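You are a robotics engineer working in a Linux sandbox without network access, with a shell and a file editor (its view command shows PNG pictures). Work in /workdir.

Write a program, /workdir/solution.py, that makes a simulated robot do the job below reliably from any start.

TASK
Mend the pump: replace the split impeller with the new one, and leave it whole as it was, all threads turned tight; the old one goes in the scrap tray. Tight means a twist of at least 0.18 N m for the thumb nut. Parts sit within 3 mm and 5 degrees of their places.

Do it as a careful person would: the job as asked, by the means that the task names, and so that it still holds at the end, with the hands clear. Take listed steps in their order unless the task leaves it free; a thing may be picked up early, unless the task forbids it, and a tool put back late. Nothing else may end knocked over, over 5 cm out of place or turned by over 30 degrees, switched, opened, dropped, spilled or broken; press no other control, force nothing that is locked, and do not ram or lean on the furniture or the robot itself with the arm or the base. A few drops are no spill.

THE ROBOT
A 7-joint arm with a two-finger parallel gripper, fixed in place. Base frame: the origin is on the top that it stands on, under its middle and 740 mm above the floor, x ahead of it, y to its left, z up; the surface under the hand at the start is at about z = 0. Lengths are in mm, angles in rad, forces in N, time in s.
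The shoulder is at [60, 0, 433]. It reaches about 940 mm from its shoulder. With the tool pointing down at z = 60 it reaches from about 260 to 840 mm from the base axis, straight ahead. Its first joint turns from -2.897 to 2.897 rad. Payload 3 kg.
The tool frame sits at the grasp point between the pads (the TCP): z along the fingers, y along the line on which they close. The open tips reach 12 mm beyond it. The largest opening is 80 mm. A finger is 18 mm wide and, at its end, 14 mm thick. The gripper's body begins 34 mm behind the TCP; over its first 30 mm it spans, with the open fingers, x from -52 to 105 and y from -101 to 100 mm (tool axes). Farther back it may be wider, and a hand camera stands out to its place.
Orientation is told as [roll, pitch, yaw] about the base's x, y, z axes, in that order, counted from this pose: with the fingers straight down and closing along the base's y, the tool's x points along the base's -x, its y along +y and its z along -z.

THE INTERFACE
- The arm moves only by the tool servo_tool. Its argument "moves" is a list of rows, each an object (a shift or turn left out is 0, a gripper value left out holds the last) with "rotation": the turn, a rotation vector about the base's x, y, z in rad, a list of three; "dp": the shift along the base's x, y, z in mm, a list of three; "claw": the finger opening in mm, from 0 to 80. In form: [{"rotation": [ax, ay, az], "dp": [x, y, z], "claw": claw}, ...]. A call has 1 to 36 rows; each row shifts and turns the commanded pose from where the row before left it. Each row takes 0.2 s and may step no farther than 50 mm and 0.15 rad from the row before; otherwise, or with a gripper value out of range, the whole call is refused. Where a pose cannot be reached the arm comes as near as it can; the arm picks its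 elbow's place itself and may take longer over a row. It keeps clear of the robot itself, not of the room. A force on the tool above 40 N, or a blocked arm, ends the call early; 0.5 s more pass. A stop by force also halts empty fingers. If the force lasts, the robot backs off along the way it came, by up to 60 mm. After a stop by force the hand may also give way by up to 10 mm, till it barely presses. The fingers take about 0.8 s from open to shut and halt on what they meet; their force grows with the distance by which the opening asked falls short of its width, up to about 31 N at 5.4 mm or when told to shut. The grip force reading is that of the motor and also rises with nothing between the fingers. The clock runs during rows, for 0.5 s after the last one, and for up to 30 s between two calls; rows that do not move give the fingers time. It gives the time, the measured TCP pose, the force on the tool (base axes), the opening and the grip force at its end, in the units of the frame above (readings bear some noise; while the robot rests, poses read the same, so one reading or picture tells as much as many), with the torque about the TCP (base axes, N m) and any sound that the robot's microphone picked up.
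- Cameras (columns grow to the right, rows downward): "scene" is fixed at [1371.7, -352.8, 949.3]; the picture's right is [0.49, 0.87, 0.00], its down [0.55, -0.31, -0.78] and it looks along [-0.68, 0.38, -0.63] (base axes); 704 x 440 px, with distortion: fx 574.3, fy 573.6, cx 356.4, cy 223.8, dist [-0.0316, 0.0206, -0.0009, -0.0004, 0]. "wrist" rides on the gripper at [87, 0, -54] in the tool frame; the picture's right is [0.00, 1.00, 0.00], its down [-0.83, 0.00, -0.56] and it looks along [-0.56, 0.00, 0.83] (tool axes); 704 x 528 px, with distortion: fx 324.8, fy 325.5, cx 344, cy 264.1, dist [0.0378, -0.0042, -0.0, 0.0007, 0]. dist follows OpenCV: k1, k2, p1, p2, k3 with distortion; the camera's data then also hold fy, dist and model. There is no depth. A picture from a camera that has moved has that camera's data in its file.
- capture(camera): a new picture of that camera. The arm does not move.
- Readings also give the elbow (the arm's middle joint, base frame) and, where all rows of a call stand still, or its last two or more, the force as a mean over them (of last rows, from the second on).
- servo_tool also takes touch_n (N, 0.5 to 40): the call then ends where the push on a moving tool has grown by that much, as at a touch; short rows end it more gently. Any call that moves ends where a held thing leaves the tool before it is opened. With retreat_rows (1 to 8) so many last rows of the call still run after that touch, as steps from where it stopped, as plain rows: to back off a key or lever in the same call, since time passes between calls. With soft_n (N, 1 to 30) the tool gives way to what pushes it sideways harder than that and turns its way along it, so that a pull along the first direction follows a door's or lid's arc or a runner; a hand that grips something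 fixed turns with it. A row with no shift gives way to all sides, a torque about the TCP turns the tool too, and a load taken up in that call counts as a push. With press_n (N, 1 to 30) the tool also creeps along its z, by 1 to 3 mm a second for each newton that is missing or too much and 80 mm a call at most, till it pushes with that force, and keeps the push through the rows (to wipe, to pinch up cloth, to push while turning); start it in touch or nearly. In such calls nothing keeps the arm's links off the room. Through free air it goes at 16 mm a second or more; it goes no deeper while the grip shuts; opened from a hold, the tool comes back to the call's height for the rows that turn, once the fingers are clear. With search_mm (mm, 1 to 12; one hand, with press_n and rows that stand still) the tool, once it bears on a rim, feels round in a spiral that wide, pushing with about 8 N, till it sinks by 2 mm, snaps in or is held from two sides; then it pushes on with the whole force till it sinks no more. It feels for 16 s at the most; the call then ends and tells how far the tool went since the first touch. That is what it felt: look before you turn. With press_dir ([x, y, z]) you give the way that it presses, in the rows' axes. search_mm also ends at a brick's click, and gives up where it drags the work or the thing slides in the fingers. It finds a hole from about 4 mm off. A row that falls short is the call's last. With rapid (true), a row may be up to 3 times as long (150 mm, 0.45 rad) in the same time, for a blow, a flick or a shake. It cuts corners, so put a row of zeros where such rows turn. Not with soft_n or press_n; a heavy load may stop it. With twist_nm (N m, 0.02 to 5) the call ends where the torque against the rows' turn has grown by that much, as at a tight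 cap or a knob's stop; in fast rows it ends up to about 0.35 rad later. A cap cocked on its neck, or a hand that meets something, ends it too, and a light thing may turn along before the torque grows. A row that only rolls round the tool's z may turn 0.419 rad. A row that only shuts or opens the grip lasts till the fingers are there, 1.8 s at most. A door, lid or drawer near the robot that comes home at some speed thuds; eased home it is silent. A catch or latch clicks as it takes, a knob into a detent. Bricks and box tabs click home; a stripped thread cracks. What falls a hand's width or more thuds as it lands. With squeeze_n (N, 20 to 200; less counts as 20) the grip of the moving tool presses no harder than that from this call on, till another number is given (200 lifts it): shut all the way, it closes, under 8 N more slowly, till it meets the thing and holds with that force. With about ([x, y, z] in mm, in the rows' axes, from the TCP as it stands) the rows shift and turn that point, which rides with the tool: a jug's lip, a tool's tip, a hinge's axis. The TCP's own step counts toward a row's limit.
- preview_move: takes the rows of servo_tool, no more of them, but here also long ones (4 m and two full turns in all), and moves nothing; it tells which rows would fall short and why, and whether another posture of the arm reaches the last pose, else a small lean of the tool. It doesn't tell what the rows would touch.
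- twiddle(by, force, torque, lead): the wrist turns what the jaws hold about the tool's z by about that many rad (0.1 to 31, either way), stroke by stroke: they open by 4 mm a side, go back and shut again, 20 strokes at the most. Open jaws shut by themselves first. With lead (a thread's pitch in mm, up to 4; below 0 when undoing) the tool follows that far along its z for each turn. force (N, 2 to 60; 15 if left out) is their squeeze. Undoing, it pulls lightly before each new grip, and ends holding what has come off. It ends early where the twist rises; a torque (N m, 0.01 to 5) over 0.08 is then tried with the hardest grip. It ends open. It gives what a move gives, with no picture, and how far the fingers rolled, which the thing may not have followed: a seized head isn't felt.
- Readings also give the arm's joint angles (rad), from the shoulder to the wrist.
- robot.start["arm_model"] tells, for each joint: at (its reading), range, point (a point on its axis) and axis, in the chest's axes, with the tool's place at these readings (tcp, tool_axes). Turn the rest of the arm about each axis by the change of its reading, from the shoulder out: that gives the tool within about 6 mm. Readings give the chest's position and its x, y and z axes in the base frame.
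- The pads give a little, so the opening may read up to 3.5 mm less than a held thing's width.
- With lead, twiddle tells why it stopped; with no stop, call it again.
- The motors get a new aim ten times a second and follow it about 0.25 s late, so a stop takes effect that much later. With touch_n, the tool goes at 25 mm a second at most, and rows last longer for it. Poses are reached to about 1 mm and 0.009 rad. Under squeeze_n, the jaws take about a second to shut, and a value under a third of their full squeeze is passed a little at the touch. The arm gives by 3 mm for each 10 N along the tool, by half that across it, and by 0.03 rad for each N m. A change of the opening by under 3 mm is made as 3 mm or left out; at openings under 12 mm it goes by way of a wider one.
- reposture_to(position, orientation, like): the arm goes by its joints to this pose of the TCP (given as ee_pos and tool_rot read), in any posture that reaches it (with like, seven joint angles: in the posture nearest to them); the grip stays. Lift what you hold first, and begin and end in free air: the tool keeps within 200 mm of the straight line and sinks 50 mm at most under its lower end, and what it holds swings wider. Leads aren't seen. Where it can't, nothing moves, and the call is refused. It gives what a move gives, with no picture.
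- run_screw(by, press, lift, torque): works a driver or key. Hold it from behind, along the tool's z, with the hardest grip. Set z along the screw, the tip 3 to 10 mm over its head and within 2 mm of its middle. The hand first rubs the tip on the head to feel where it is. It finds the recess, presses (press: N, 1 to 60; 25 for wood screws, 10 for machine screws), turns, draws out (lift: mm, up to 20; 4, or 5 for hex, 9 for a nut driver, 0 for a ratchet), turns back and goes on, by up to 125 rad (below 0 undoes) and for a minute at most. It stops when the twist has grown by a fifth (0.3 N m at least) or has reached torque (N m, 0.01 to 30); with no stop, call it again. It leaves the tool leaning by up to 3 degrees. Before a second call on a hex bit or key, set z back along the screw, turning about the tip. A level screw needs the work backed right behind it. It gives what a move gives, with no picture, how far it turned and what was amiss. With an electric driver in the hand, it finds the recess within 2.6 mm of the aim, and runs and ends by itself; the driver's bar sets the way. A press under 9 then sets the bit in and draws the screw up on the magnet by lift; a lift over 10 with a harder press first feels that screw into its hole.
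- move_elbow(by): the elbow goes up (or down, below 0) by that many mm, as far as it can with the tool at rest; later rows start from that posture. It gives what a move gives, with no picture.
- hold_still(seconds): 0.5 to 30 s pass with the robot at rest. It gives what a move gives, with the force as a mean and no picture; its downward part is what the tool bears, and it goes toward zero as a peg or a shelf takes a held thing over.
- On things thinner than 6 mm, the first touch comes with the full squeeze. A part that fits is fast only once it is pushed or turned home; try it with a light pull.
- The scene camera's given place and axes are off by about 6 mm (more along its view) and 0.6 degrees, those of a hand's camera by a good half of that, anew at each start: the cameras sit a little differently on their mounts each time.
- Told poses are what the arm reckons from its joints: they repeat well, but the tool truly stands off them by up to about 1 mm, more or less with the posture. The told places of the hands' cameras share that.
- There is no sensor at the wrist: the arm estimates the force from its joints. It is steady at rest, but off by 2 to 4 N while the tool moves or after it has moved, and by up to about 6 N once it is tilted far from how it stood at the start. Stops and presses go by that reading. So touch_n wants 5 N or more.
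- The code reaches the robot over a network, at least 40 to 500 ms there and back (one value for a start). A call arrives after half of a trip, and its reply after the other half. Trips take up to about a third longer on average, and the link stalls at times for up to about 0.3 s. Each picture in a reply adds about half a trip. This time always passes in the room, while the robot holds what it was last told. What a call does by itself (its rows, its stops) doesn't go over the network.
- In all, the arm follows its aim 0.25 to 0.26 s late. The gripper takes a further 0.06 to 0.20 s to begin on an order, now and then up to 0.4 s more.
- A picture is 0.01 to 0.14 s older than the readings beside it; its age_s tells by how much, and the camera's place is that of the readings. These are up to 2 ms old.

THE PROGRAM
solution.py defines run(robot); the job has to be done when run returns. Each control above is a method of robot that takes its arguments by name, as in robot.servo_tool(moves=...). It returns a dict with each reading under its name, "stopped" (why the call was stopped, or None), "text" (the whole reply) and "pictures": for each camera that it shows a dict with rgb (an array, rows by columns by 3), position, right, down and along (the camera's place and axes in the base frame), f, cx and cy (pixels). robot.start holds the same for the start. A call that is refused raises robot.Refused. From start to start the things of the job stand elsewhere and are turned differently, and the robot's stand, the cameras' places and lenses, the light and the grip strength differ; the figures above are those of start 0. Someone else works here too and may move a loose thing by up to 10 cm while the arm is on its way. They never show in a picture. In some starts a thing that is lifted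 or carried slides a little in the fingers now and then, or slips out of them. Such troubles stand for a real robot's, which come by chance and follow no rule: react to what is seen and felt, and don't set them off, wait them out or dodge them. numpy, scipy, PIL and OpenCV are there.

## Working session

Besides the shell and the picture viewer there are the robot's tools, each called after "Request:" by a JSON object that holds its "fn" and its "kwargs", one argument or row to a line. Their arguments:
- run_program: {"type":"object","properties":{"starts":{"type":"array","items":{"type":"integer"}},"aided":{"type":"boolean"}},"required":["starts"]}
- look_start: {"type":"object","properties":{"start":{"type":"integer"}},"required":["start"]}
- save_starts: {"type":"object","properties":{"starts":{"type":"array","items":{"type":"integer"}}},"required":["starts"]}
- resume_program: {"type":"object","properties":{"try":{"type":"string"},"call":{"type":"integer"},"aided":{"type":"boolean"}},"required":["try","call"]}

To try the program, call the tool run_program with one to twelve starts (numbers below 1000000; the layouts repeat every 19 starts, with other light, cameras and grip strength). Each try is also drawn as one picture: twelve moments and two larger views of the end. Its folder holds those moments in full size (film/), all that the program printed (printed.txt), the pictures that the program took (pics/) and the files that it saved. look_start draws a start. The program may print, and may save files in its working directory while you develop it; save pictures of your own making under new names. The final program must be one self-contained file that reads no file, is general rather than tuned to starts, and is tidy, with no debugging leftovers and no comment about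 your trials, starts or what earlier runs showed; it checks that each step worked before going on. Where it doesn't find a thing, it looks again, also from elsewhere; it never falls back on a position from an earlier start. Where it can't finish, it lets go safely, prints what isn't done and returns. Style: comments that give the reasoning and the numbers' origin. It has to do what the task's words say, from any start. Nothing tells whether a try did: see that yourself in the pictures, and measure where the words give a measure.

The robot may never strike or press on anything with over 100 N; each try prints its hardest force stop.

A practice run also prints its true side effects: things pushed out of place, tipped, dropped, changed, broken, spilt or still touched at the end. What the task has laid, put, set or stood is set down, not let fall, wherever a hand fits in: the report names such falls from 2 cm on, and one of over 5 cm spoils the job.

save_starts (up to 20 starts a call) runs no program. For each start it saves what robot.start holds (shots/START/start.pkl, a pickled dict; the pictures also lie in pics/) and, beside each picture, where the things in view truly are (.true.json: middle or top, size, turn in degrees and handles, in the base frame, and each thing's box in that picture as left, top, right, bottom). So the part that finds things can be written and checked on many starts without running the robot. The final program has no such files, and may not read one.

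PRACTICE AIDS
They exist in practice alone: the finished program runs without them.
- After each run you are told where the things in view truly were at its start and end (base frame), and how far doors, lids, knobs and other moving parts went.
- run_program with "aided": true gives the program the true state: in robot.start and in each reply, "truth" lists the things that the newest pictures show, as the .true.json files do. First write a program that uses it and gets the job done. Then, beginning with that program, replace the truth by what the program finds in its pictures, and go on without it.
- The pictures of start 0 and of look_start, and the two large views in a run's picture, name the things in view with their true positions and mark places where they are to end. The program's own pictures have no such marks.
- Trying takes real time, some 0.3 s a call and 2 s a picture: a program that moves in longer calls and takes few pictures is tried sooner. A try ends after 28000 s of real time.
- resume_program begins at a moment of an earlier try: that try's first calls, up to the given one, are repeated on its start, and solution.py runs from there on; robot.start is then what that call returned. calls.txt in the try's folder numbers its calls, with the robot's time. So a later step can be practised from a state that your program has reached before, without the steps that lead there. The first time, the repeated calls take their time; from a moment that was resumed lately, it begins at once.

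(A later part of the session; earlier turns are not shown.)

```bash
cd /workdir && wc -l src/*.py && cat src/60_job.py
```

```text
   216 src/10_geometry.py
    88 src/20_parts.py
   320 src/30_vision.py
   198 src/40_arm.py
   404 src/50_bench.py
   542 src/60_job.py
   118 src/90_dev.py
  1886 total


# --------------------------------------------------------------------------
# Handling the parts
# --------------------------------------------------------------------------

HOVER = 45.0  # from so high above its grip, the hand sees a whole part ahead of the fingers
TIGHT = 0.2  # N m: the 0.18 asked for, and the error of the idle reading


class Hands(Bench):
    """Taking, carrying and putting down. Each step raises Trouble if it did not work."""

    def __init__(self, robot):
        super().__init__(robot)
        self.width = 26.0  # of the part that is being handled, where the fingers take it
        self.tried = []  # the poses in which a leaning hand has come at it in vain

    # ---- choosing poses

    def room_at(self, tool, width, points, spare=SPARE):
        """The room for the open hand to come in to this pose, along its fingers; far below zero if the arm can't
        reach it. A leaning hand may pass under something, so its way is checked closely, up to the pump's height."""
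        if not within_reach(tool):
            return -100
        way = [tool, backed(tool, 20)]
        if lean_of(tool) > 3 * DEG:
            way += [backed(tool, 10), backed(tool, 32)] + [raised(backed(tool, HOVER), up) for up in range(0, 80, 10)]
        room = min(clearance(tool, width + spare, points[::20]), 12)  # a quick test, which spares most of the others
        for T in way:
            if room > CRAMPED:
                room = min(room, clearance(T, width + spare, points))
        return room

    def is_untried(self, tool):
        return all(np.linalg.norm(turn_of(tool @ inverse(T))) > 20 * DEG for T in self.tried)

    def roomiest(self, groups, points, allowed=lambda choice: True):
        """`groups` are lists of (choice, tool pose, width), the most wanted list first. Returns the best choice
        of the first list in which the hand has its room; failing that, the least cramped of all; or None."""
        def first_in_reach(options):
            options = islice((option for option in options if allowed(option[1])), 8)
            return next((choice for _, choice, tool in options if self.arm.can_reach(tool)), None)

        twist, cramped = twist_of(self.arm.tool), []
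        for group in groups:
            rated = [(self.room_at(tool, width, points), choice, tool) for choice, tool, width in group]
            roomy = [option for option in rated if option[0] > 0]
            choice = first_in_reach(sorted(roomy, key=lambda option: abs(twist_of(option[2]) - twist) - option[0]))
            if choice is not None:
                return choice
            cramped += [option for option in rated if CRAMPED < option[0] <= 0]
        return first_in_reach(best_first(cramped))

    def choose_grasp(self, part, goals):
        """A straight grasp that also suits one of the poses that the part is to go to, if there is one. Else
        the hand is pitched as little as gets it to the part, which may stand in a corner or have fallen over.
        After that come an ear, a slight hold with the pads' edges, and the ends of a small part. None if there
        is no room at all, or if the part has rolled under the pump's outlet or ears."""
        points, tilt = self.obstacles(part), tilt_of(part.pose)
        if not self.is_on_pump(part) and any(part.shape.at(raised(part.pose, up)).distance(points).min() < -3
                                             for up in range(40, 80, 10)):
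            return None

        def lists():
            for wanted in (4, 0):
                yield [grasp for grasp in part.grasps(part.ways)
                       if any(self.room_at(goal @ grasp.pose, grasp.width, points) > wanted for goal in goals)]
            yield part.grasps(part.ways)
            full = [(0, back) for back in ((0, 3, 6) if tilt > 45 * DEG else (0,))]
            slight = list(product((0, 5.5, -5.5), (0, 4, 8)))  # the pads reach 9 mm to each side, and 12 mm on
            for by_ear, offsets in [(False, full)] + [(True, full)] * bool(part.ear) + [(False, slight)]:
                for pitch in np.arange(0, 181, 5) * DEG:
                    if abs(pitch - tilt) < 55 * DEG:
                        yield part.grasps(range(0, 360, 5), pitch, offsets, by_ear)
            if part.radius < 20:
                yield from map(part.end_grasps, (4, 7, 10))

        groups = ([(grasp, part.pose @ grasp.pose, grasp.width) for grasp in grasps] for grasps in lists())
        return self.roomiest(groups, points, lambda grasp: self.is_untried(part.pose @ grasp.pose) and part.allows(grasp))

    def pushes(self, part, points):
        """Ways to push a part along with a fingertip: the hand's opening, and its poses from first to last. Those come
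        first that bring it farthest from all that is tall (110 mm off, the hand can turn any way) and from the pump."""
        space = ndimage.distance_transform_edt(self.top & ~footprint(points[points[:, 2] > 30])) * CELL
        worth = np.minimum(space, 110) + 0.5 * np.linalg.norm(PLAN - self.pump[:3, 3], axis=2) * (space > 0)
        skin, middle, ways = apply(part.pose, part.skin), apply(part.pose, [part.middle]), []
        for heading in np.arange(0, 360, 20) * DEG:
            way = np.array([np.cos(heading), np.sin(heading), 0])
            for length in range(10, 70, 10):
                if part.shape.at(shifted(part.pose, way * length + (0, 0, 2))).distance(points).min() < -1:
                    break
                gain = worth[footprint(middle + way * length)][0] - worth[footprint(middle)][0]
                if gain > 5 and length % 30 == 0:
                    ways.append((gain, way, length))
        for _, way, length in best_first(ways):
            # The tip reaches `depth` down the part's side. It is that of both fingers, shut, or of either, wide open.
            for depth, (opening, y), pitch, yaw in product((14, 7), ((0, 0), (78, 47), (78, -47)),
                                                           (0, 15, -15, 30, -30, 45), range(0, 360, 15)):
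                tool = upright(yaw=yaw * DEG) @ pose(turn=(0, pitch * DEG, 0)) @ FINGERS_DOWN
                tip = apply(tool, [(u, y + v, 12) for u in (-9.5, 9.5) for v in ((-7, 7) if y else (-15, 15))])
                upper = skin[skin[:, 2] > skin[:, 2].max() - depth]
                tool = shifted(tool, np.r_[(upper.mean(0) - tip.mean(0))[:2], upper[:, 2].min() - tip[:, 2].min()])
                behind = np.ptp(tip @ way) / 2 + upper.mean(0) @ way - (upper @ way).min() + 4
                yield opening, [shifted(tool, way * (run - behind)) for run in np.linspace(0, length + 4, 3)]

    def choose_goal(self, lists, allowed=lambda goal: True):
        """Of these lists of poses for the held part, the pose that suits the hand best, or None."""
        groups = ([(goal, goal @ inverse(self.in_hand), self.width) for goal in goals] for goals in lists)
        return self.roomiest(groups, self.obstacles(), allowed)

    def choose_place(self, part, places):
        """A pose for the held part on one of these places: upright if the hand can manage, else as nearly so as
        it can. If it would not rock onto its foot from there, it is laid on its side, in such a way that a hand
        which leans 45 degrees toward its head can take it again and right it further."""
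        def leads_on(goal):
            if part is self.old or tilt_of(goal) < (part.rocks + 3) * DEG:
                return True
            x, y, _ = apply(goal, (0, 0, part.head[0]))
            tool = upright(x, y, 25, np.arctan2(goal[1, 2], goal[0, 2])) @ pose(turn=(0, 45 * DEG, 0)) @ FINGERS_DOWN
            return self.room_at(tool, part.head[1], self.obstacles()) > 5 and self.arm.can_reach(tool)

        def lists(angles):
            """The part tilted about the line between the pads by each of these angles; last, as it hangs in the hand."""
            tilts = [[inverse(self.in_hand) @ pose(turn=(0, side * DEG, 0)) for side in {a, -a}] for a in angles]
            return ([part.rested(upright(yaw=yaw * DEG) @ tool @ self.in_hand, place)
                     for yaw in range(0, 360, 20) for tool in tools]
                    for tools in tilts + [[FINGERS_DOWN]] for place in places)

        goal = self.choose_goal(lists(a for a in range(0, 145, 5) if not part.rocks < a < part.stays), leads_on)
        if goal is None:  # then any way will do, for now
            goal = self.choose_goal(lists(range(0, 181, 10)))
        if goal is None:
            raise DeadEnd(f'there is no room to put the {part.name} down')
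        return goal

    def free_spots(self):
        """Places to set the held part aside, best first: near the pump, in easy reach, well clear of all
        else, and where the hand can turn freely. A hand that has to lean needs twice the room, and
        keeps beyond 470 mm, inside which the forearm stands so steeply that the wrist would turn over."""
        wanted, nearest = (85, NEAR) if lean_of(self.in_hand) < 20 * DEG else (170, 470)
        free = self.bare & ~footprint(np.vstack([apply(thing.pose, thing.skin) for thing in self.placed()]))
        room = ndimage.distance_transform_edt(free) * CELL
        cost = (np.linalg.norm(PLAN - self.pump[:3, 3], axis=2) + 6 * np.maximum(wanted - room, 0)
                + 2 * self.crowding + 3 * np.abs(RADIUS - RADIUS.clip(nearest, 620)))
        if self.leaflet is not None:
            cost += 2 * np.maximum(150 - LEAFLET.at(self.leaflet).distance(PLAN), 0)
        cost[(room < 60) | (RADIUS < NEAR) | (RADIUS > FAR)] = np.inf  # the chamber's ears reach 49 mm out
        spots = []
        while len(spots) < 5 and np.isfinite(cost.min()):
            spots.append(PLAN[np.unravel_index(cost.argmin(), cost.shape)])
            cost[np.linalg.norm(PLAN - spots[-1], axis=2) < 70] = np.inf
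        return spots

    # ---- taking

    def holds(self):
        """The pads give, so the opening reads up to 3.5 mm less than the part is wide."""
        return -4.5 < self.arm.opening - self.width < 2.5

    def check_grip(self, part):
        if not self.holds():
            raise Trouble(f'the {part.name} is not between the fingers')

    def nudge(self, part):
        """Push a part out of a corner where it can't be taken, and see where it has gone."""
        arm, points, skin = self.arm, self.obstacles(part), apply(part.pose, part.skin)
        for opening, push in self.pushes(part, points):
            if (all(self.room_at(tool, opening, points, spare=0) > CRAMPED for tool in push) and self.is_untried(push[0])
                    and self.room_at(push[0], opening, skin, spare=0) > 0 and arm.can_reach(push[0])):
                self.tried.append(push[0])
                arm.grip(opening)
                self.travel(backed(push[0], HOVER))
                if arm.feel(push[0], stride=4) < 3:
                    arm.feel(push[-1])
                arm.feel(backed(arm.tool, HOVER), stride=4, touch=20)
                part.lost = True
                return self.search(part)
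        raise Trouble(f'there is no room to take the {part.name}')

    def reach(self, part, choose):
        """Bring the open fingers round the part, in the grasp that choose() gives. The part is looked at from
        above and again between the fingers, because someone may have moved it meanwhile."""
        arm = self.arm
        for _ in range(4):
            before, choice = part.pose, choose()
            if choice is None:
                self.nudge(part)
                continue
            grasp, self.width = choice
            arm.grip(self.width + SPARE)
            self.travel(backed(part.pose @ grasp, HOVER))
            if not self.sight(part, [self.look()]):
                break
            if gap(before, part.pose) > 6:
                continue
            arm.trim(kept_out(backed(part.pose @ grasp, HOVER - 15)))
            if lean_of(arm.tool) > 3 * DEG:
                self.tried.append(arm.tool)
            before, short = part.pose, arm.feel(part.pose @ grasp, stride=4)
            if short > 3 or not self.sight(part, [self.look()]) or gap(before, part.pose) > 4:
                break
            return arm.trim(part.pose @ grasp)
        raise Trouble(f'the fingers did not get round the {part.name}')

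    def pick(self, part, goals):
        """Take a part and lift it, feeling for a snag till it is off its studs or shaft."""
        arm = self.arm
        self.reach(part, lambda: self.choose_grasp(part, goals))
        arm.grip(0)
        self.check_grip(part)
        if self.is_on_pump(part):
            clear = raised(arm.tool, max(part.entry + 6 - self.off_seat(part)[2, 3], 10))
        else:
            clear = backed(arm.tool, HOVER if lean_of(arm.tool) > 3 * DEG else 10)
        self.held, self.in_hand = part, inverse(arm.tool) @ part.pose
        if arm.feel(clear, stride=4, touch=16) > 4 and self.holds():
            self.let_go(part)
            raise Trouble(f'the {part.name} does not come up')
        self.check_grip(part)
        self.tried = []

    # ---- putting down

    def carry(self, part, goal, above):
        """Bring the held part over the goal, and take a picture."""
        self.travel(raised(goal, above) @ inverse(self.in_hand))
        self.check_grip(part)
        return self.look()

    def let_go(self, part):
        """Take the push off the part, open, draw back, and look at it."""
        arm = self.arm
        part.pose, self.held = arm.tool @ self.in_hand, None
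        arm.run([{'dp': [0, 0, 1.0]}, {'claw': self.width + SPARE}])
        arm.follow(between(arm.tool, backed(arm.tool, HOVER)))
        return [self.look()]

    def set_down(self, part, place):
        """Lower the held part onto the place below it, 1.5 mm farther than it should take, so that
        it can't drop. Returns pictures that show where it has come to rest."""
        arm, goal = self.arm, self.choose_place(part, [place])
        tool = goal @ inverse(self.in_hand)
        arm.follow(between(arm.tool, raised(tool, arm.tool[2, 3] - tool[2, 3])), [raised(tool, 14)], stride=20)
        arm.feel(raised(tool, -1.5))
        self.check_grip(part)
        views = self.let_go(part)
        part.pose = part.rested(levelled(goal), place)
        part.lost = tilt_of(goal) > (part.rocks + 3) * DEG or not self.sight(part, views)
        return self.search(part) if part.lost else views

    def place_under(self, part, goal):
        return np.r_[apply(goal, part.middle)[:2], apply(goal, part.corners)[:, 2].min()]

    def is_clear(self, place, radius, colour, view):
        """Whether the floor round a place shows nothing but its own colour, but for specks of 200 mm^2 in all."""
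        cells = PLAN[np.linalg.norm(PLAN[..., :2] - place[:2], axis=2) < radius] + (0, 0, place[2])
        return (looks_of(colour, cells, [view], self.load().at(self.arm.tool)) < 0.1).sum() * CELL ** 2 < 200

    def park(self, part):
        """Set the held part down on a free spot, having seen that nothing has been moved onto it."""
        for _ in range(4):
            goal = self.choose_place(part, self.free_spots())
            view, place = self.carry(part, goal, 70), self.place_under(part, goal)
            self.sight_held(view)
            if self.is_clear(place, 50, WOOD, view):
                return self.set_down(part, place)
            self.bare[np.linalg.norm(PLAN - place, axis=2) < 50] = False
        raise Trouble(f'there is no free place for the {part.name}')

    def scrap(self, part):
        """Set the held part down in the tray, as near to its middle as the arm reaches."""
        tray = self.tray
        for _ in range(4):
            if tray.lost:
                self.search(tray)
            before = tray.pose
            # These keep an impeller 10 mm off the tray's walls.
            places = [(x, y, TRAY_FLOOR) for x in (0, -15, 15, -30, 30) for y in (0, -15, 15)]
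            goal = self.choose_place(part, apply(before, sorted(places, key=np.linalg.norm)))
            view, place = self.carry(part, goal, 70), self.place_under(part, goal)
            self.sight_held(view)
            tray.lost = not self.sight(tray, [view]) or not self.is_clear(place, 25, DARK, view)
            if not tray.lost and gap(before, tray.pose) < 6:
                if not (self.sight(tray, self.set_down(part, place)) and self.is_in_tray(part)):
                    tray.lost = True
                    raise Trouble(f'the {part.name} is not in the tray')
                return
        raise Trouble('the tray is not where it was seen')

    # ---- fitting

    def seats(self, part):
        """Where a part may sit. An impeller has six like ways; all else goes back just as it was."""
        return [self.pump @ part.seat @ upright(yaw=k * part.period) for k in range(6 if part is self.new else 1)]

    def offer(self, part, seat):
        """Line the held part up just over its studs or shaft; `seat` is in the pump's frame. Part and
        pump are seen in one picture, so what is wrong with the camera's place drops out."""
        arm = self.arm
        view = self.carry(part, self.pump @ seat, part.entry + 12)
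        for _ in range(4):
            if not self.sight_held(view):
                raise Trouble(f'the {part.name} cannot be made out in the hand')
            self.refit_pump([view])
            goal = raised(self.pump @ seat, part.entry + 4) @ inverse(self.in_hand)
            if lean_of(goal) > 6 * DEG:
                raise Trouble(f'the {part.name} has swung in the fingers')
            far = gap(goal, arm.tool) > 1.5 or np.linalg.norm(turn_of(goal @ inverse(arm.tool))) > 0.025
            arm.trim(goal)
            if not far:
                break
            view = self.look()

    def check_home(self, part, seat, views):
        """See that a part which has been let go sits on its seat."""
        part.pose = self.pump @ seat
        self.refit_pump(views)
        guesses = [raised(self.pump @ seat, lift) for lift in (0, 4, 8)]
        T = self.match(part, views, guesses, (0.3, 0.3, 2, 0.005, 0.005, 0.05))
        if T is not None:
            part.pose = T
        if T is None or not self.is_home(part):
            raise Trouble(f'the {part.name} is not on its seat')

    def seat(self, part, seat):
        """Lower the held part over its studs or shaft. If it sticks, lift it and line it up anew."""
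        arm = self.arm
        for _ in range(3):
            self.offer(part, seat)
            is_down = arm.sink(raised(self.pump @ seat, -1.5) @ inverse(self.in_hand), touch=14)
            self.check_grip(part)
            if is_down:
                return self.check_home(part, seat, self.let_go(part))
            arm.feel(raised(self.pump @ seat, part.entry + 7) @ inverse(self.in_hand), stride=4, touch=16)
        raise Trouble(f'the {part.name} does not go home')

    # ---- threads

    def hand_at_nut(self, nut, lift, twist):
        """The tool on the nut's stud, with the nut `lift` above its seat."""
        seat = self.pump @ nut.seat
        return tool_at(*bearing(seat[:3, 3]), seat[2, 3] + lift + nut.head[0], twist)

    def swing(self, nut):
        """The two twists between which the hand swings at this nut: half a turn, or less if room is short."""
        points, twists = self.obstacles(nut), TWIST_MIDDLE + np.arange(-11, 12) * 0.2
        rooms = np.array([self.room_at(self.hand_at_nut(nut, 0, twist), nut.head[1], points) for twist in twists])
        for steps in (16, 12, 8, 5):
            k = max(range(len(twists) - steps),
                    key=lambda k: rooms[k:k + steps + 1].min() - 0.1 * abs(twists[k] + 0.1 * steps - TWIST_MIDDLE))
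            if rooms[k:k + steps + 1].min() > CRAMPED:
                return twists[k], twists[k + steps]
        raise Trouble('there is no room to turn the thumb nut')

    def reach_nut(self, nut, twist):
        """Bring the open fingers round a nut on its stud. Returns how far it is above its seat."""
        lift = max(self.off_seat(nut)[2, 3], 0)
        self.reach(nut, lambda: Grasp(inverse(nut.pose) @ self.hand_at_nut(nut, lift, twist), nut.head[1]))
        return lift

    def stroke(self, nut, lift, start, end):
        """Open, swing to `start`, take hold and turn to `end`, following the thread. Returns the nut's new lift."""
        arm, travel, height = self.arm, (end - start) * LEAD, np.clip(lift, 0, THREAD)
        twist = twist_of(arm.tool)
        if abs(start - twist) > 0.1:
            arm.roll(start - twist, first=[{'claw': self.width + SPARE}])
        arm.roll(end - start, travel, rows_along([arm.tool, self.hand_at_nut(nut, height, start)]) + [{'claw': 0}])
        self.check_grip(nut)
        nut.pose = raised(self.pump @ nut.seat, np.clip(lift + travel, 0, THREAD))
        return lift + travel

    def unscrew(self, nut):
        """Turn the nut off its stud and lift it. A light pull shows whether it is free."""
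        arm, (start, end) = self.arm, self.swing(nut)
        lift = self.reach_nut(nut, start)
        while lift < 3 * THREAD:
            lift = self.stroke(nut, lift, start, end)
            if lift > THREAD + 0.2 * PITCH:
                before = arm.tool
                if arm.feel(raised(before, 6), stride=2) < 2:
                    self.held, self.in_hand = nut, inverse(self.hand_at_nut(nut, THREAD, end)) @ nut.pose
                    arm.feel(raised(arm.tool, 8), stride=4, touch=16)
                    return self.check_grip(nut)
                arm.feel(before)  # back down before the fingers open, in case it was free after all
        raise Trouble('the thumb nut does not come off')

    def screw_on(self, nut):
        """Start the held nut on its stud, turning it about its own axis under a light push, and tighten it."""
        arm, (end, start) = self.arm, self.swing(nut)
        yaw = yaw_of(inverse(self.pump @ nut.seat) @ self.hand_at_nut(nut, 0, start) @ self.in_hand)
        seat = nut.seat @ upright(yaw=yaw)
        self.offer(nut, seat)
        if not arm.sink(raised(self.pump @ seat, THREAD - 2) @ inverse(self.in_hand), stride=2):
            raise Trouble('the thumb nut does not go onto its stud')
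        self.check_grip(nut)
        axis = apply(arm.tool @ self.in_hand, (0, 0, nut.head[0])) - arm.tool[:3, 3]
        arm.roll(end - twist_of(arm.tool), step=0.14, press_n=7, about=list(axis))
        self.check_grip(nut)
        nut.pose, self.held = arm.tool @ self.in_hand, None
        self.tighten(nut, THREAD + (end - start) * LEAD)

    def tighten(self, nut, lift):
        """Run the nut between the fingers down from `lift` above its seat, and turn it tight.

        Near the seat it goes in steps of 0.15 rad, with a torque reading after each: for a quarter turn past
        the seat at least, and till the mean of the last eight passes TIGHT (one alone scatters by 0.1 N m).
        From the seat on, the torque rises by 0.4 N m a rad till the pads slip on the knob, at about 0.4 N m,
        which spares the thread. (A stop by twist_nm would let the hand spring back and undo the nut a little.)"""
        arm, (end, start) = self.arm, self.swing(nut)
        arm.grip(self.width + SPARE)
        arm.trim(self.hand_at_nut(nut, lift, twist_of(arm.tool)))
        idle, torques, step = arm.idle_torque(), [], 0.15
        while lift > (start - end) * LEAD:
            lift = self.stroke(nut, lift, start, end)
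        lift = self.stroke(nut, lift, start, start - step)
        while lift > -PITCH / 4 or np.mean(torques[-8:]) < TIGHT:
            if lift < -3 * PITCH:
                raise Trouble('the thumb nut does not get tight')
            if twist_of(arm.tool) < end + step:
                lift = self.stroke(nut, lift, start, start - step)
            arm.roll(-step)
            lift -= step * LEAD
            torques.append(arm.torque - idle)
        self.check_grip(nut)
        arm.grip(self.width + SPARE)
        arm.rise(HOVER)
        self.check_home(nut, nut.seat, [self.look()])


# --------------------------------------------------------------------------
# The job
# --------------------------------------------------------------------------

class Job(Hands):
    """Each step starts from how things stand, so after a mishap it can simply be tried again."""

    slipped = None  # the part that last fell out of the fingers

    def take(self, part, goals=()):
        if self.held is part:
            return
        off = self.off_seat(part)
        if part in self.nuts and np.hypot(*off[:2, 3]) < 3 and abs(off[2, 3]) < THREAD + 1:
            self.unscrew(part)
        else:
            self.pick(part, goals)

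    def take_off(self, part):
        if self.held is part or self.is_on_pump(part):
            self.take(part)
            self.park(part)

    def throw_out(self, part):
        """If it has slipped and fallen into the tray, one try is made to take it up and set it down properly."""
        slipped, self.slipped = self.slipped, None
        if part in (self.held, slipped) or not self.is_in_tray(part):
            self.take(part)
            self.scrap(part)

    def put_on(self, part):
        """A part that is still held after a mishap, or could only be had with the
        hand pitched, is first set down where there is room to take it straight."""
        if self.held is part:
            self.park(part)
        if self.is_home(part):
            if part in self.nuts:
                self.tighten(part, self.reach_nut(part, self.swing(part)[1]))
            return
        for _ in range(4):
            self.take(part, [] if part in self.nuts else self.seats(part))
            if lean_of(self.in_hand) < 5 * DEG:
                if part in self.nuts:
                    return self.screw_on(part)
                goal = self.choose_goal([self.seats(part)])
                if goal is not None:
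                    return self.seat(part, inverse(self.pump) @ goal)
            self.park(part)
        raise Trouble(f'the {part.name} cannot be held so that it fits')

    def back_off(self, part):
        """After a mishap: get clear. Unless the part is still in the hand, it has to be looked for."""
        arm = self.arm
        if self.held and not self.holds():
            part.pose, self.held, self.slipped = arm.tool @ self.in_hand, None, part
        if not self.held:
            part.lost = True
            if arm.opening > 5:  # the fingers may be round something
                arm.grip(max(arm.opening, self.width + SPARE))
        arm.feel(kept_out(backed(arm.tool, np.clip(LOW - arm.tool[2, 3], 1, 70))), stride=5, touch=20)

    def persist(self, step, part):
        for tries_left in reversed(range(12)):
            try:
                if part.lost:
                    self.search(part)
                self.unwind()
                return step(part)
            except Trouble as trouble:
                self.back_off(part)
                if not tries_left or isinstance(trouble, DeadEnd):
                    raise

    def inspect(self):
        """A last look at the pump, from all round."""
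        views = self.look_round(self.pump[:3, 3], 215)
        for part in [self.chamber, self.cover] + self.nuts:
            self.check_home(part, part.seat, views)

    def leave(self):
        """Put down what is still held, and take the hand well clear."""
        try:
            if self.held:
                self.park(self.held)
        finally:
            self.arm.rise(max(300 - self.arm.tool[2, 3], 0))

    def mend(self):
        """The steps of the leaflet, in its order."""
        steps = ([('find the pump, the new impeller and the tray', self.survey)]
                 + [(f'take off the {part.name}', self.persist, self.take_off, part)
                    for part in self.nuts + [self.cover, self.chamber]]
                 + [('put the split impeller in the tray', self.persist, self.throw_out, self.old)]
                 + [(f'fit the {part.name}', self.persist, self.put_on, part)
                    for part in [self.new, self.chamber, self.cover] + self.nuts]
                 + [('see that the pump is whole', self.inspect)])
        for k, (_, step, *arguments) in enumerate(steps):
            try:
                step(*arguments)
            except Trouble as trouble:
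                print(f'Stopped, because {trouble}. Not done:', '; '.join(name for name, *_ in steps[k:]))
                return
        print('The pump is mended.')


def run(robot):
    job = Job(robot)
    job.mend()
    try:
        job.leave()
    except Trouble as trouble:
        print(f'Not done: put down the last part, because {trouble}')
```

```bash
cd /workdir && cat dev/t2.py dev/state.py src/90_dev.py
```

```text
exec(open('/workdir/dev/state.py').read())
import time
job = job_at('041_start222', 56); part = job.nuts[0]
job.arm.can_reach = lambda t: True
t=time.time(); g = job.choose_grasp(part, []); print(time.time()-t, g and (P(g.pose), g.width, lean_of(part.pose@g.pose)/DEG, job.room_at(part.pose@g.pose, g.width, job.obstacles(part))))
exec(open('/workdir/dev/load.py').read())
import pickle, glob
np.set_printoptions(precision=2, suppress=True, linewidth=200)
NEW = False
def rec(run, n):
    global NEW; NEW = int(run[:3]) > 21
    return pickle.load(open(f'/workdir/runs/{run}/v{n:03d}.pkl', 'rb'))
def count(run): return len(glob.glob(f'/workdir/runs/{run}/v*.pkl'))
def view_of(d, mount=None, wood='own'):
    pic = dict(d['pic']); pic['rgb'] = cv2.imdecode(d['png'], 1)
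    v = View(pic, fingers(d['w'], spare=2.5).at(d['tool']), d['mount'] if mount is None else mount, d['wood'] if isinstance(wood, str) else wood)
    v.rgb = pic['rgb']; return v
class _FakeRobot:
    start = dict(tool_rot=[0, 0, 0], ee_pos=[500, 0, 300], grip_width=80, moment=[0, 0, 0], **{'joint angles': [0] * 7})
def set_state(job, d):
    job.arm.tool, job.arm.opening, job.mount, job.wood, job.pump, job.leaflet = d['tool'], d['w'], d['mount'], d['wood'], d['pump'], d['leaflet']
    for t, (_, p, o) in zip(job.things, d['things']): t.pose, t.lost = p, (o if d.get('v2', True) and NEW else p is None)
    job.held = None if d['held'] is None else job.things[d['held']]; job.in_hand = d['in_hand']
def job_at(run, n, survey=True):
    job = Job(_FakeRobot())
    if survey:
        first = next(k for k in range(9, 40) if rec(run, k)['things'][0][1] is not None)
        d = rec(run, first); set_state(job, d)
        views = job.views = [view_of(rec(run, k), d['mount']) for k in range(first - 8, first)]
        job.map_table(views)
        job.clutter = clutter(views, job.known() + STAND + ARM_FOOT)
        job.top &= ~ndimage.binary_dilation(footprint(job.clutter[job.clutter[:, 2] > 20]), iterations=2)
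        job.fixed = np.vstack([job.fixed, job.clutter, MOTOR.at(job.pump).skin(4)] + ([] if job.leaflet is None else [LEAFLET.at(job.leaflet).skin(7)]))
    set_state(job, rec(run, n)); return job
def P(T): return 'None' if T is None else f"{T[:3,3].round(1)} yaw {yaw_of(T)/DEG:.1f} tilt {tilt_of(T)/DEG:.1f}"
def draw(view, shape=None, others=NOTHING, at=None, size=90, scale=4):
    img = view.rgb; c = view.size // 2 if at is None else view.project(np.array(at, float)).astype(int)
    M = np.float32([[scale, 0, scale * (size - c[0])], [0, scale, scale * (size - c[1])]])
    out = cv2.warpAffine(img, M, (2 * size * scale, 2 * size * scale), flags=cv2.INTER_CUBIC)
    if shape is not None:
        pts, _ = shape.curves(view.eye); pts = pts[~(shape + others + view.hand).hides(view.eye, pts)]
        for u, v in view.project(pts): cv2.circle(out, (int(round(scale * (u - c[0] + size))), int(round(scale * (v - c[1] + size)))), 1, (0, 255, 0), -1)
    return out
def save(imgs, cols=None):
    cols = cols or len(imgs); imgs = imgs + [imgs[0] * 0] * (-len(imgs) % cols)
    cv2.imwrite('/workdir/dev/m.png', np.vstack([np.hstack(imgs[k:k + cols]) for k in range(0, len(imgs), cols)])[..., ::-1])


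# ======================= DEVELOPMENT LOGGING ONLY =======================
import pickle, time, traceback, functools
_L = open('log.txt', 'w'); _S = dict(depth=0, n=0, truth=[], job=None, calls=0, time=0)
np.set_printoptions(precision=2, suppress=True, linewidth=250)
def _log(*a): print('  ' * _S['depth'] + ' '.join(str(x) for x in a), file=_L, flush=True)
def _p(T): return 'None' if T is None else f"{T[:3,3].round(1)} yaw {yaw_of(T)/DEG:.1f} tilt {tilt_of(T)/DEG:.1f}"
def _short(a):
    if isinstance(a, Thing): return a.name
    if isinstance(a, Grasp): return f'{_p(a.pose)} w {a.width}'
    if isinstance(a, np.ndarray) and a.shape == (4, 4): return _p(a)
    if isinstance(a, (float, np.floating)): return f'{a:.2f}'
    if isinstance(a, (list, tuple)): return '(' + ','.join(_short(x) for x in a[:3]) + ')' if len(a) < 4 else f'[{len(a)}]'
    if isinstance(a, (int, str, bool, np.bool_, type(None))): return str(a)
    return '.'
def _trace(cls, name, quiet=False):
    f = getattr(cls, name)
    @functools.wraps(f)
    def g(self, *a, **k):
        if not quiet: _log(f'{name}({", ".join(_short(x) for x in a)}) call {_S["calls"]} t {_S["time"]}')
        _S['depth'] += 1
        try: r = f(self, *a, **k)
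        except Trouble as e:
            if not getattr(e, 'told', 0): _log('!! TROUBLE', e); e.told = 1; print('!', name, str(e)[:75])
            raise
        finally: _S['depth'] -= 1
        if quiet: _log(f'{name}({", ".join(_short(x) for x in a[:1])}) ->', _short(r))
        return r
    setattr(cls, name, g)
for _n in 'survey search nudge reach pick carry let_go set_down park scrap offer check_home seat unscrew screw_on tighten take_off throw_out put_on back_off inspect leave'.split(): _trace(Job, _n)
for _n in 'stroke match choose_goal choose_grasp swing calibrate is_clear'.split(): _trace(Job, _n, True)
_fit = fit
def fit(shape, guess, spread, views, *a, **k):
    r = _fit(shape, guess, spread, views, *a, **k)
    if not _S.get('finding'): _log(f'~fit {r[1]:.2f} moved {(r[0]-guess)[:3,3].round(1)} {(turn_of(r[0]@inverse(guess))/DEG).round(1)}')
    return r
_spot = Bench.spot
def _spot2(self, thing, views, fallen=False):
    _S['finding'] = 1; t = time.process_time(); r = _spot(self, thing, views, fallen); _S['finding'] = 0
    _log(f'SPOT {thing.name} views {len(views)} fallen {fallen} ->', r, _p(thing.pose) if r else '', f'cpu {time.process_time()-t:.1f}',
         *[f"| T {x['centre']} yaw {x['yaw']} tilt {x.get('tilt')}" for x in _S['truth'] or [] if x['name'] == thing.name and 'centre' in x]); return r
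Bench.spot = _spot2
_look = Bench.look
def _look2(self, *a):
    v = _look(self, *a); _S['n'] += 1
    pic = dict(_S['pic']); ok, png = cv2.imencode('.png', pic.pop('rgb'))
    pickle.dump(dict(pic=pic, png=png, tool=self.arm.tool, w=self.arm.opening, mount=self.mount, wood=self.wood, truth=_S['truth'], pump=self.pump, leaflet=self.leaflet,
                     things=[(t.name, t.pose, t.lost) for t in self.things], held=self.things.index(self.held) if self.held else None, in_hand=self.in_hand), open(f'v{_S["n"]:03d}.pkl', 'wb'))
    tcp = self.arm.tool[:3, 3]
    near = sorted([t for t in _S['truth'] or [] if 'centre' in t], key=lambda t: np.linalg.norm(np.array(t['centre']) - tcp))[:1]
    _log(f'LOOK {_S["n"]} (call {_S["calls"]})', *[f"T: {t['name']} {t['centre'][:2]} z {t.get('foot_top_z')} yaw {t['yaw']} tilt {t.get('tilt')}" for t in near])
    return v
Bench.look = _look2
_held = Bench.sight_held
def _held2(self, view):
    a = self.in_hand; r = _held(self, view); b = self.in_hand
    _log('IN HAND', b[:3, 3].round(1), 'change', (b - a)[:3, 3].round(1), (turn_of(b @ inverse(a)) / DEG).round(1)); return r
Bench.sight_held = _held2
DROPS = 2
MODE = ''
_follow = Arm.follow
_rng = np.random.default_rng()
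_travel = Bench.travel
def _travel2(self, goal):
    _S['job'] = self; _S['armed'] = bool(self.held) and _S.get('drops', 0) < DROPS and _rng.random() < 0.3
    try: return _travel(self, goal)
    finally: _S['armed'] = False
def _follow2(self, *legs, stride=40.0):
    if _S.get('armed') and len(legs) >= 3:
        _S['armed'] = False; _S['drops'] = _S.get('drops', 0) + 1
        poses = [self.tool] + [p for leg in legs for p in leg]; rows = rows_along(poses, stride)
        k = int(_rng.integers(1, len(rows) + 1)); self.run(rows[:k] + [STILL, STILL])
        self.run([{'claw': self.opening + 6}]); self.run([{'claw': 0}, STILL, STILL, STILL])
        _log('TEST DROP', _S['job'].held.name, 'at', self.tool[:3, 3]); print('TEST DROP', _S['job'].held.name, self.tool[:3, 3].round())
        raise Trouble('test drop')
    return _follow(self, *legs, stride=stride)
Bench.travel, Arm.follow = _travel2, _follow2
class _Robot:
    def __init__(self, robot): self.r, self.start, self.Refused = robot, robot.start, robot.Refused
    def __getattr__(self, name):
        def f(**k):
            o = getattr(self.r, name)(**k); _S['calls'] += 1
            if name == 'capture': _S['pic'] = o['pictures'][k['camera']]; _S['truth'] = o.get('truth'); return o
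            if name == 'preview_move': _log('preview', o['text'][:100].replace('\n', ' ')); return o
            _S['time'] = o['time']; rows = k.get('moves', [])
            d = sum((np.array(r.get('dp', (0, 0, 0)), float) for r in rows), np.zeros(3))
            extra = [l for l in o['text'].split('\n') if l.startswith(('out of reach', 'heard', 'stopped')) or ':' not in l or 'search' in l or 'felt' in l]
            _log(f'>{_S["calls"]}', name if name != 'servo_tool' else '', len(rows), d.round(1), {a: b for a, b in k.items() if a != 'moves'} or '', '->', o['ee_pos'], o['tool_rot'], 'w', o['grip_width'], 'F', o['contact_force'], 'Mz', o['moment'][2],
                 'q3', o['joint angles'][2], 'q5', o['joint angles'][4], 'q7', o['joint angles'][6], *['## ' + e[:150] for e in extra])
            return o
        return f
_run = run
def _right_test(robot):
    job = Job(robot); job.survey(); nut = job.nuts[0]
    job.persist(job.take_off, nut)
    def hold(part):
        if job.held is part: job.park(part)
        for _ in range(4):
            job.take(part)
            if lean_of(job.in_hand) < 5 * DEG: return
            job.park(part)
        raise Trouble('no straight hold')
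    for part in (nut, nut, job.new):
        job.persist(hold, part)
        try:
            a = _rng.uniform(0, 6.28); place = job.pump[:3, 3] + _rng.uniform(40, 105) * np.array([np.cos(a), np.sin(a), 0])
            job.travel(tool_at(*job.station(place), 175, twist_of(job.arm.tool)))
            job.arm.run([{'claw': job.arm.opening + 6}]); job.arm.run([{'claw': 0}, STILL, STILL, STILL])
        except Trouble: pass
        _log('TEST DROP', part.name); job.back_off(part); job.search(part); print('DROP', part.name, _p(part.pose))
    job.persist(hold, job.new); job.park(job.new); job.persist(hold, nut); job.park(nut); print('righted'); job.leave()
if MODE == 'right': _run = _right_test
def run(robot):
    t = time.process_time()
    try: _run(_Robot(robot))
    except Exception: _log(traceback.format_exc()); print(traceback.format_exc()[-600:])
    _log('cpu', time.process_time() - t)
```

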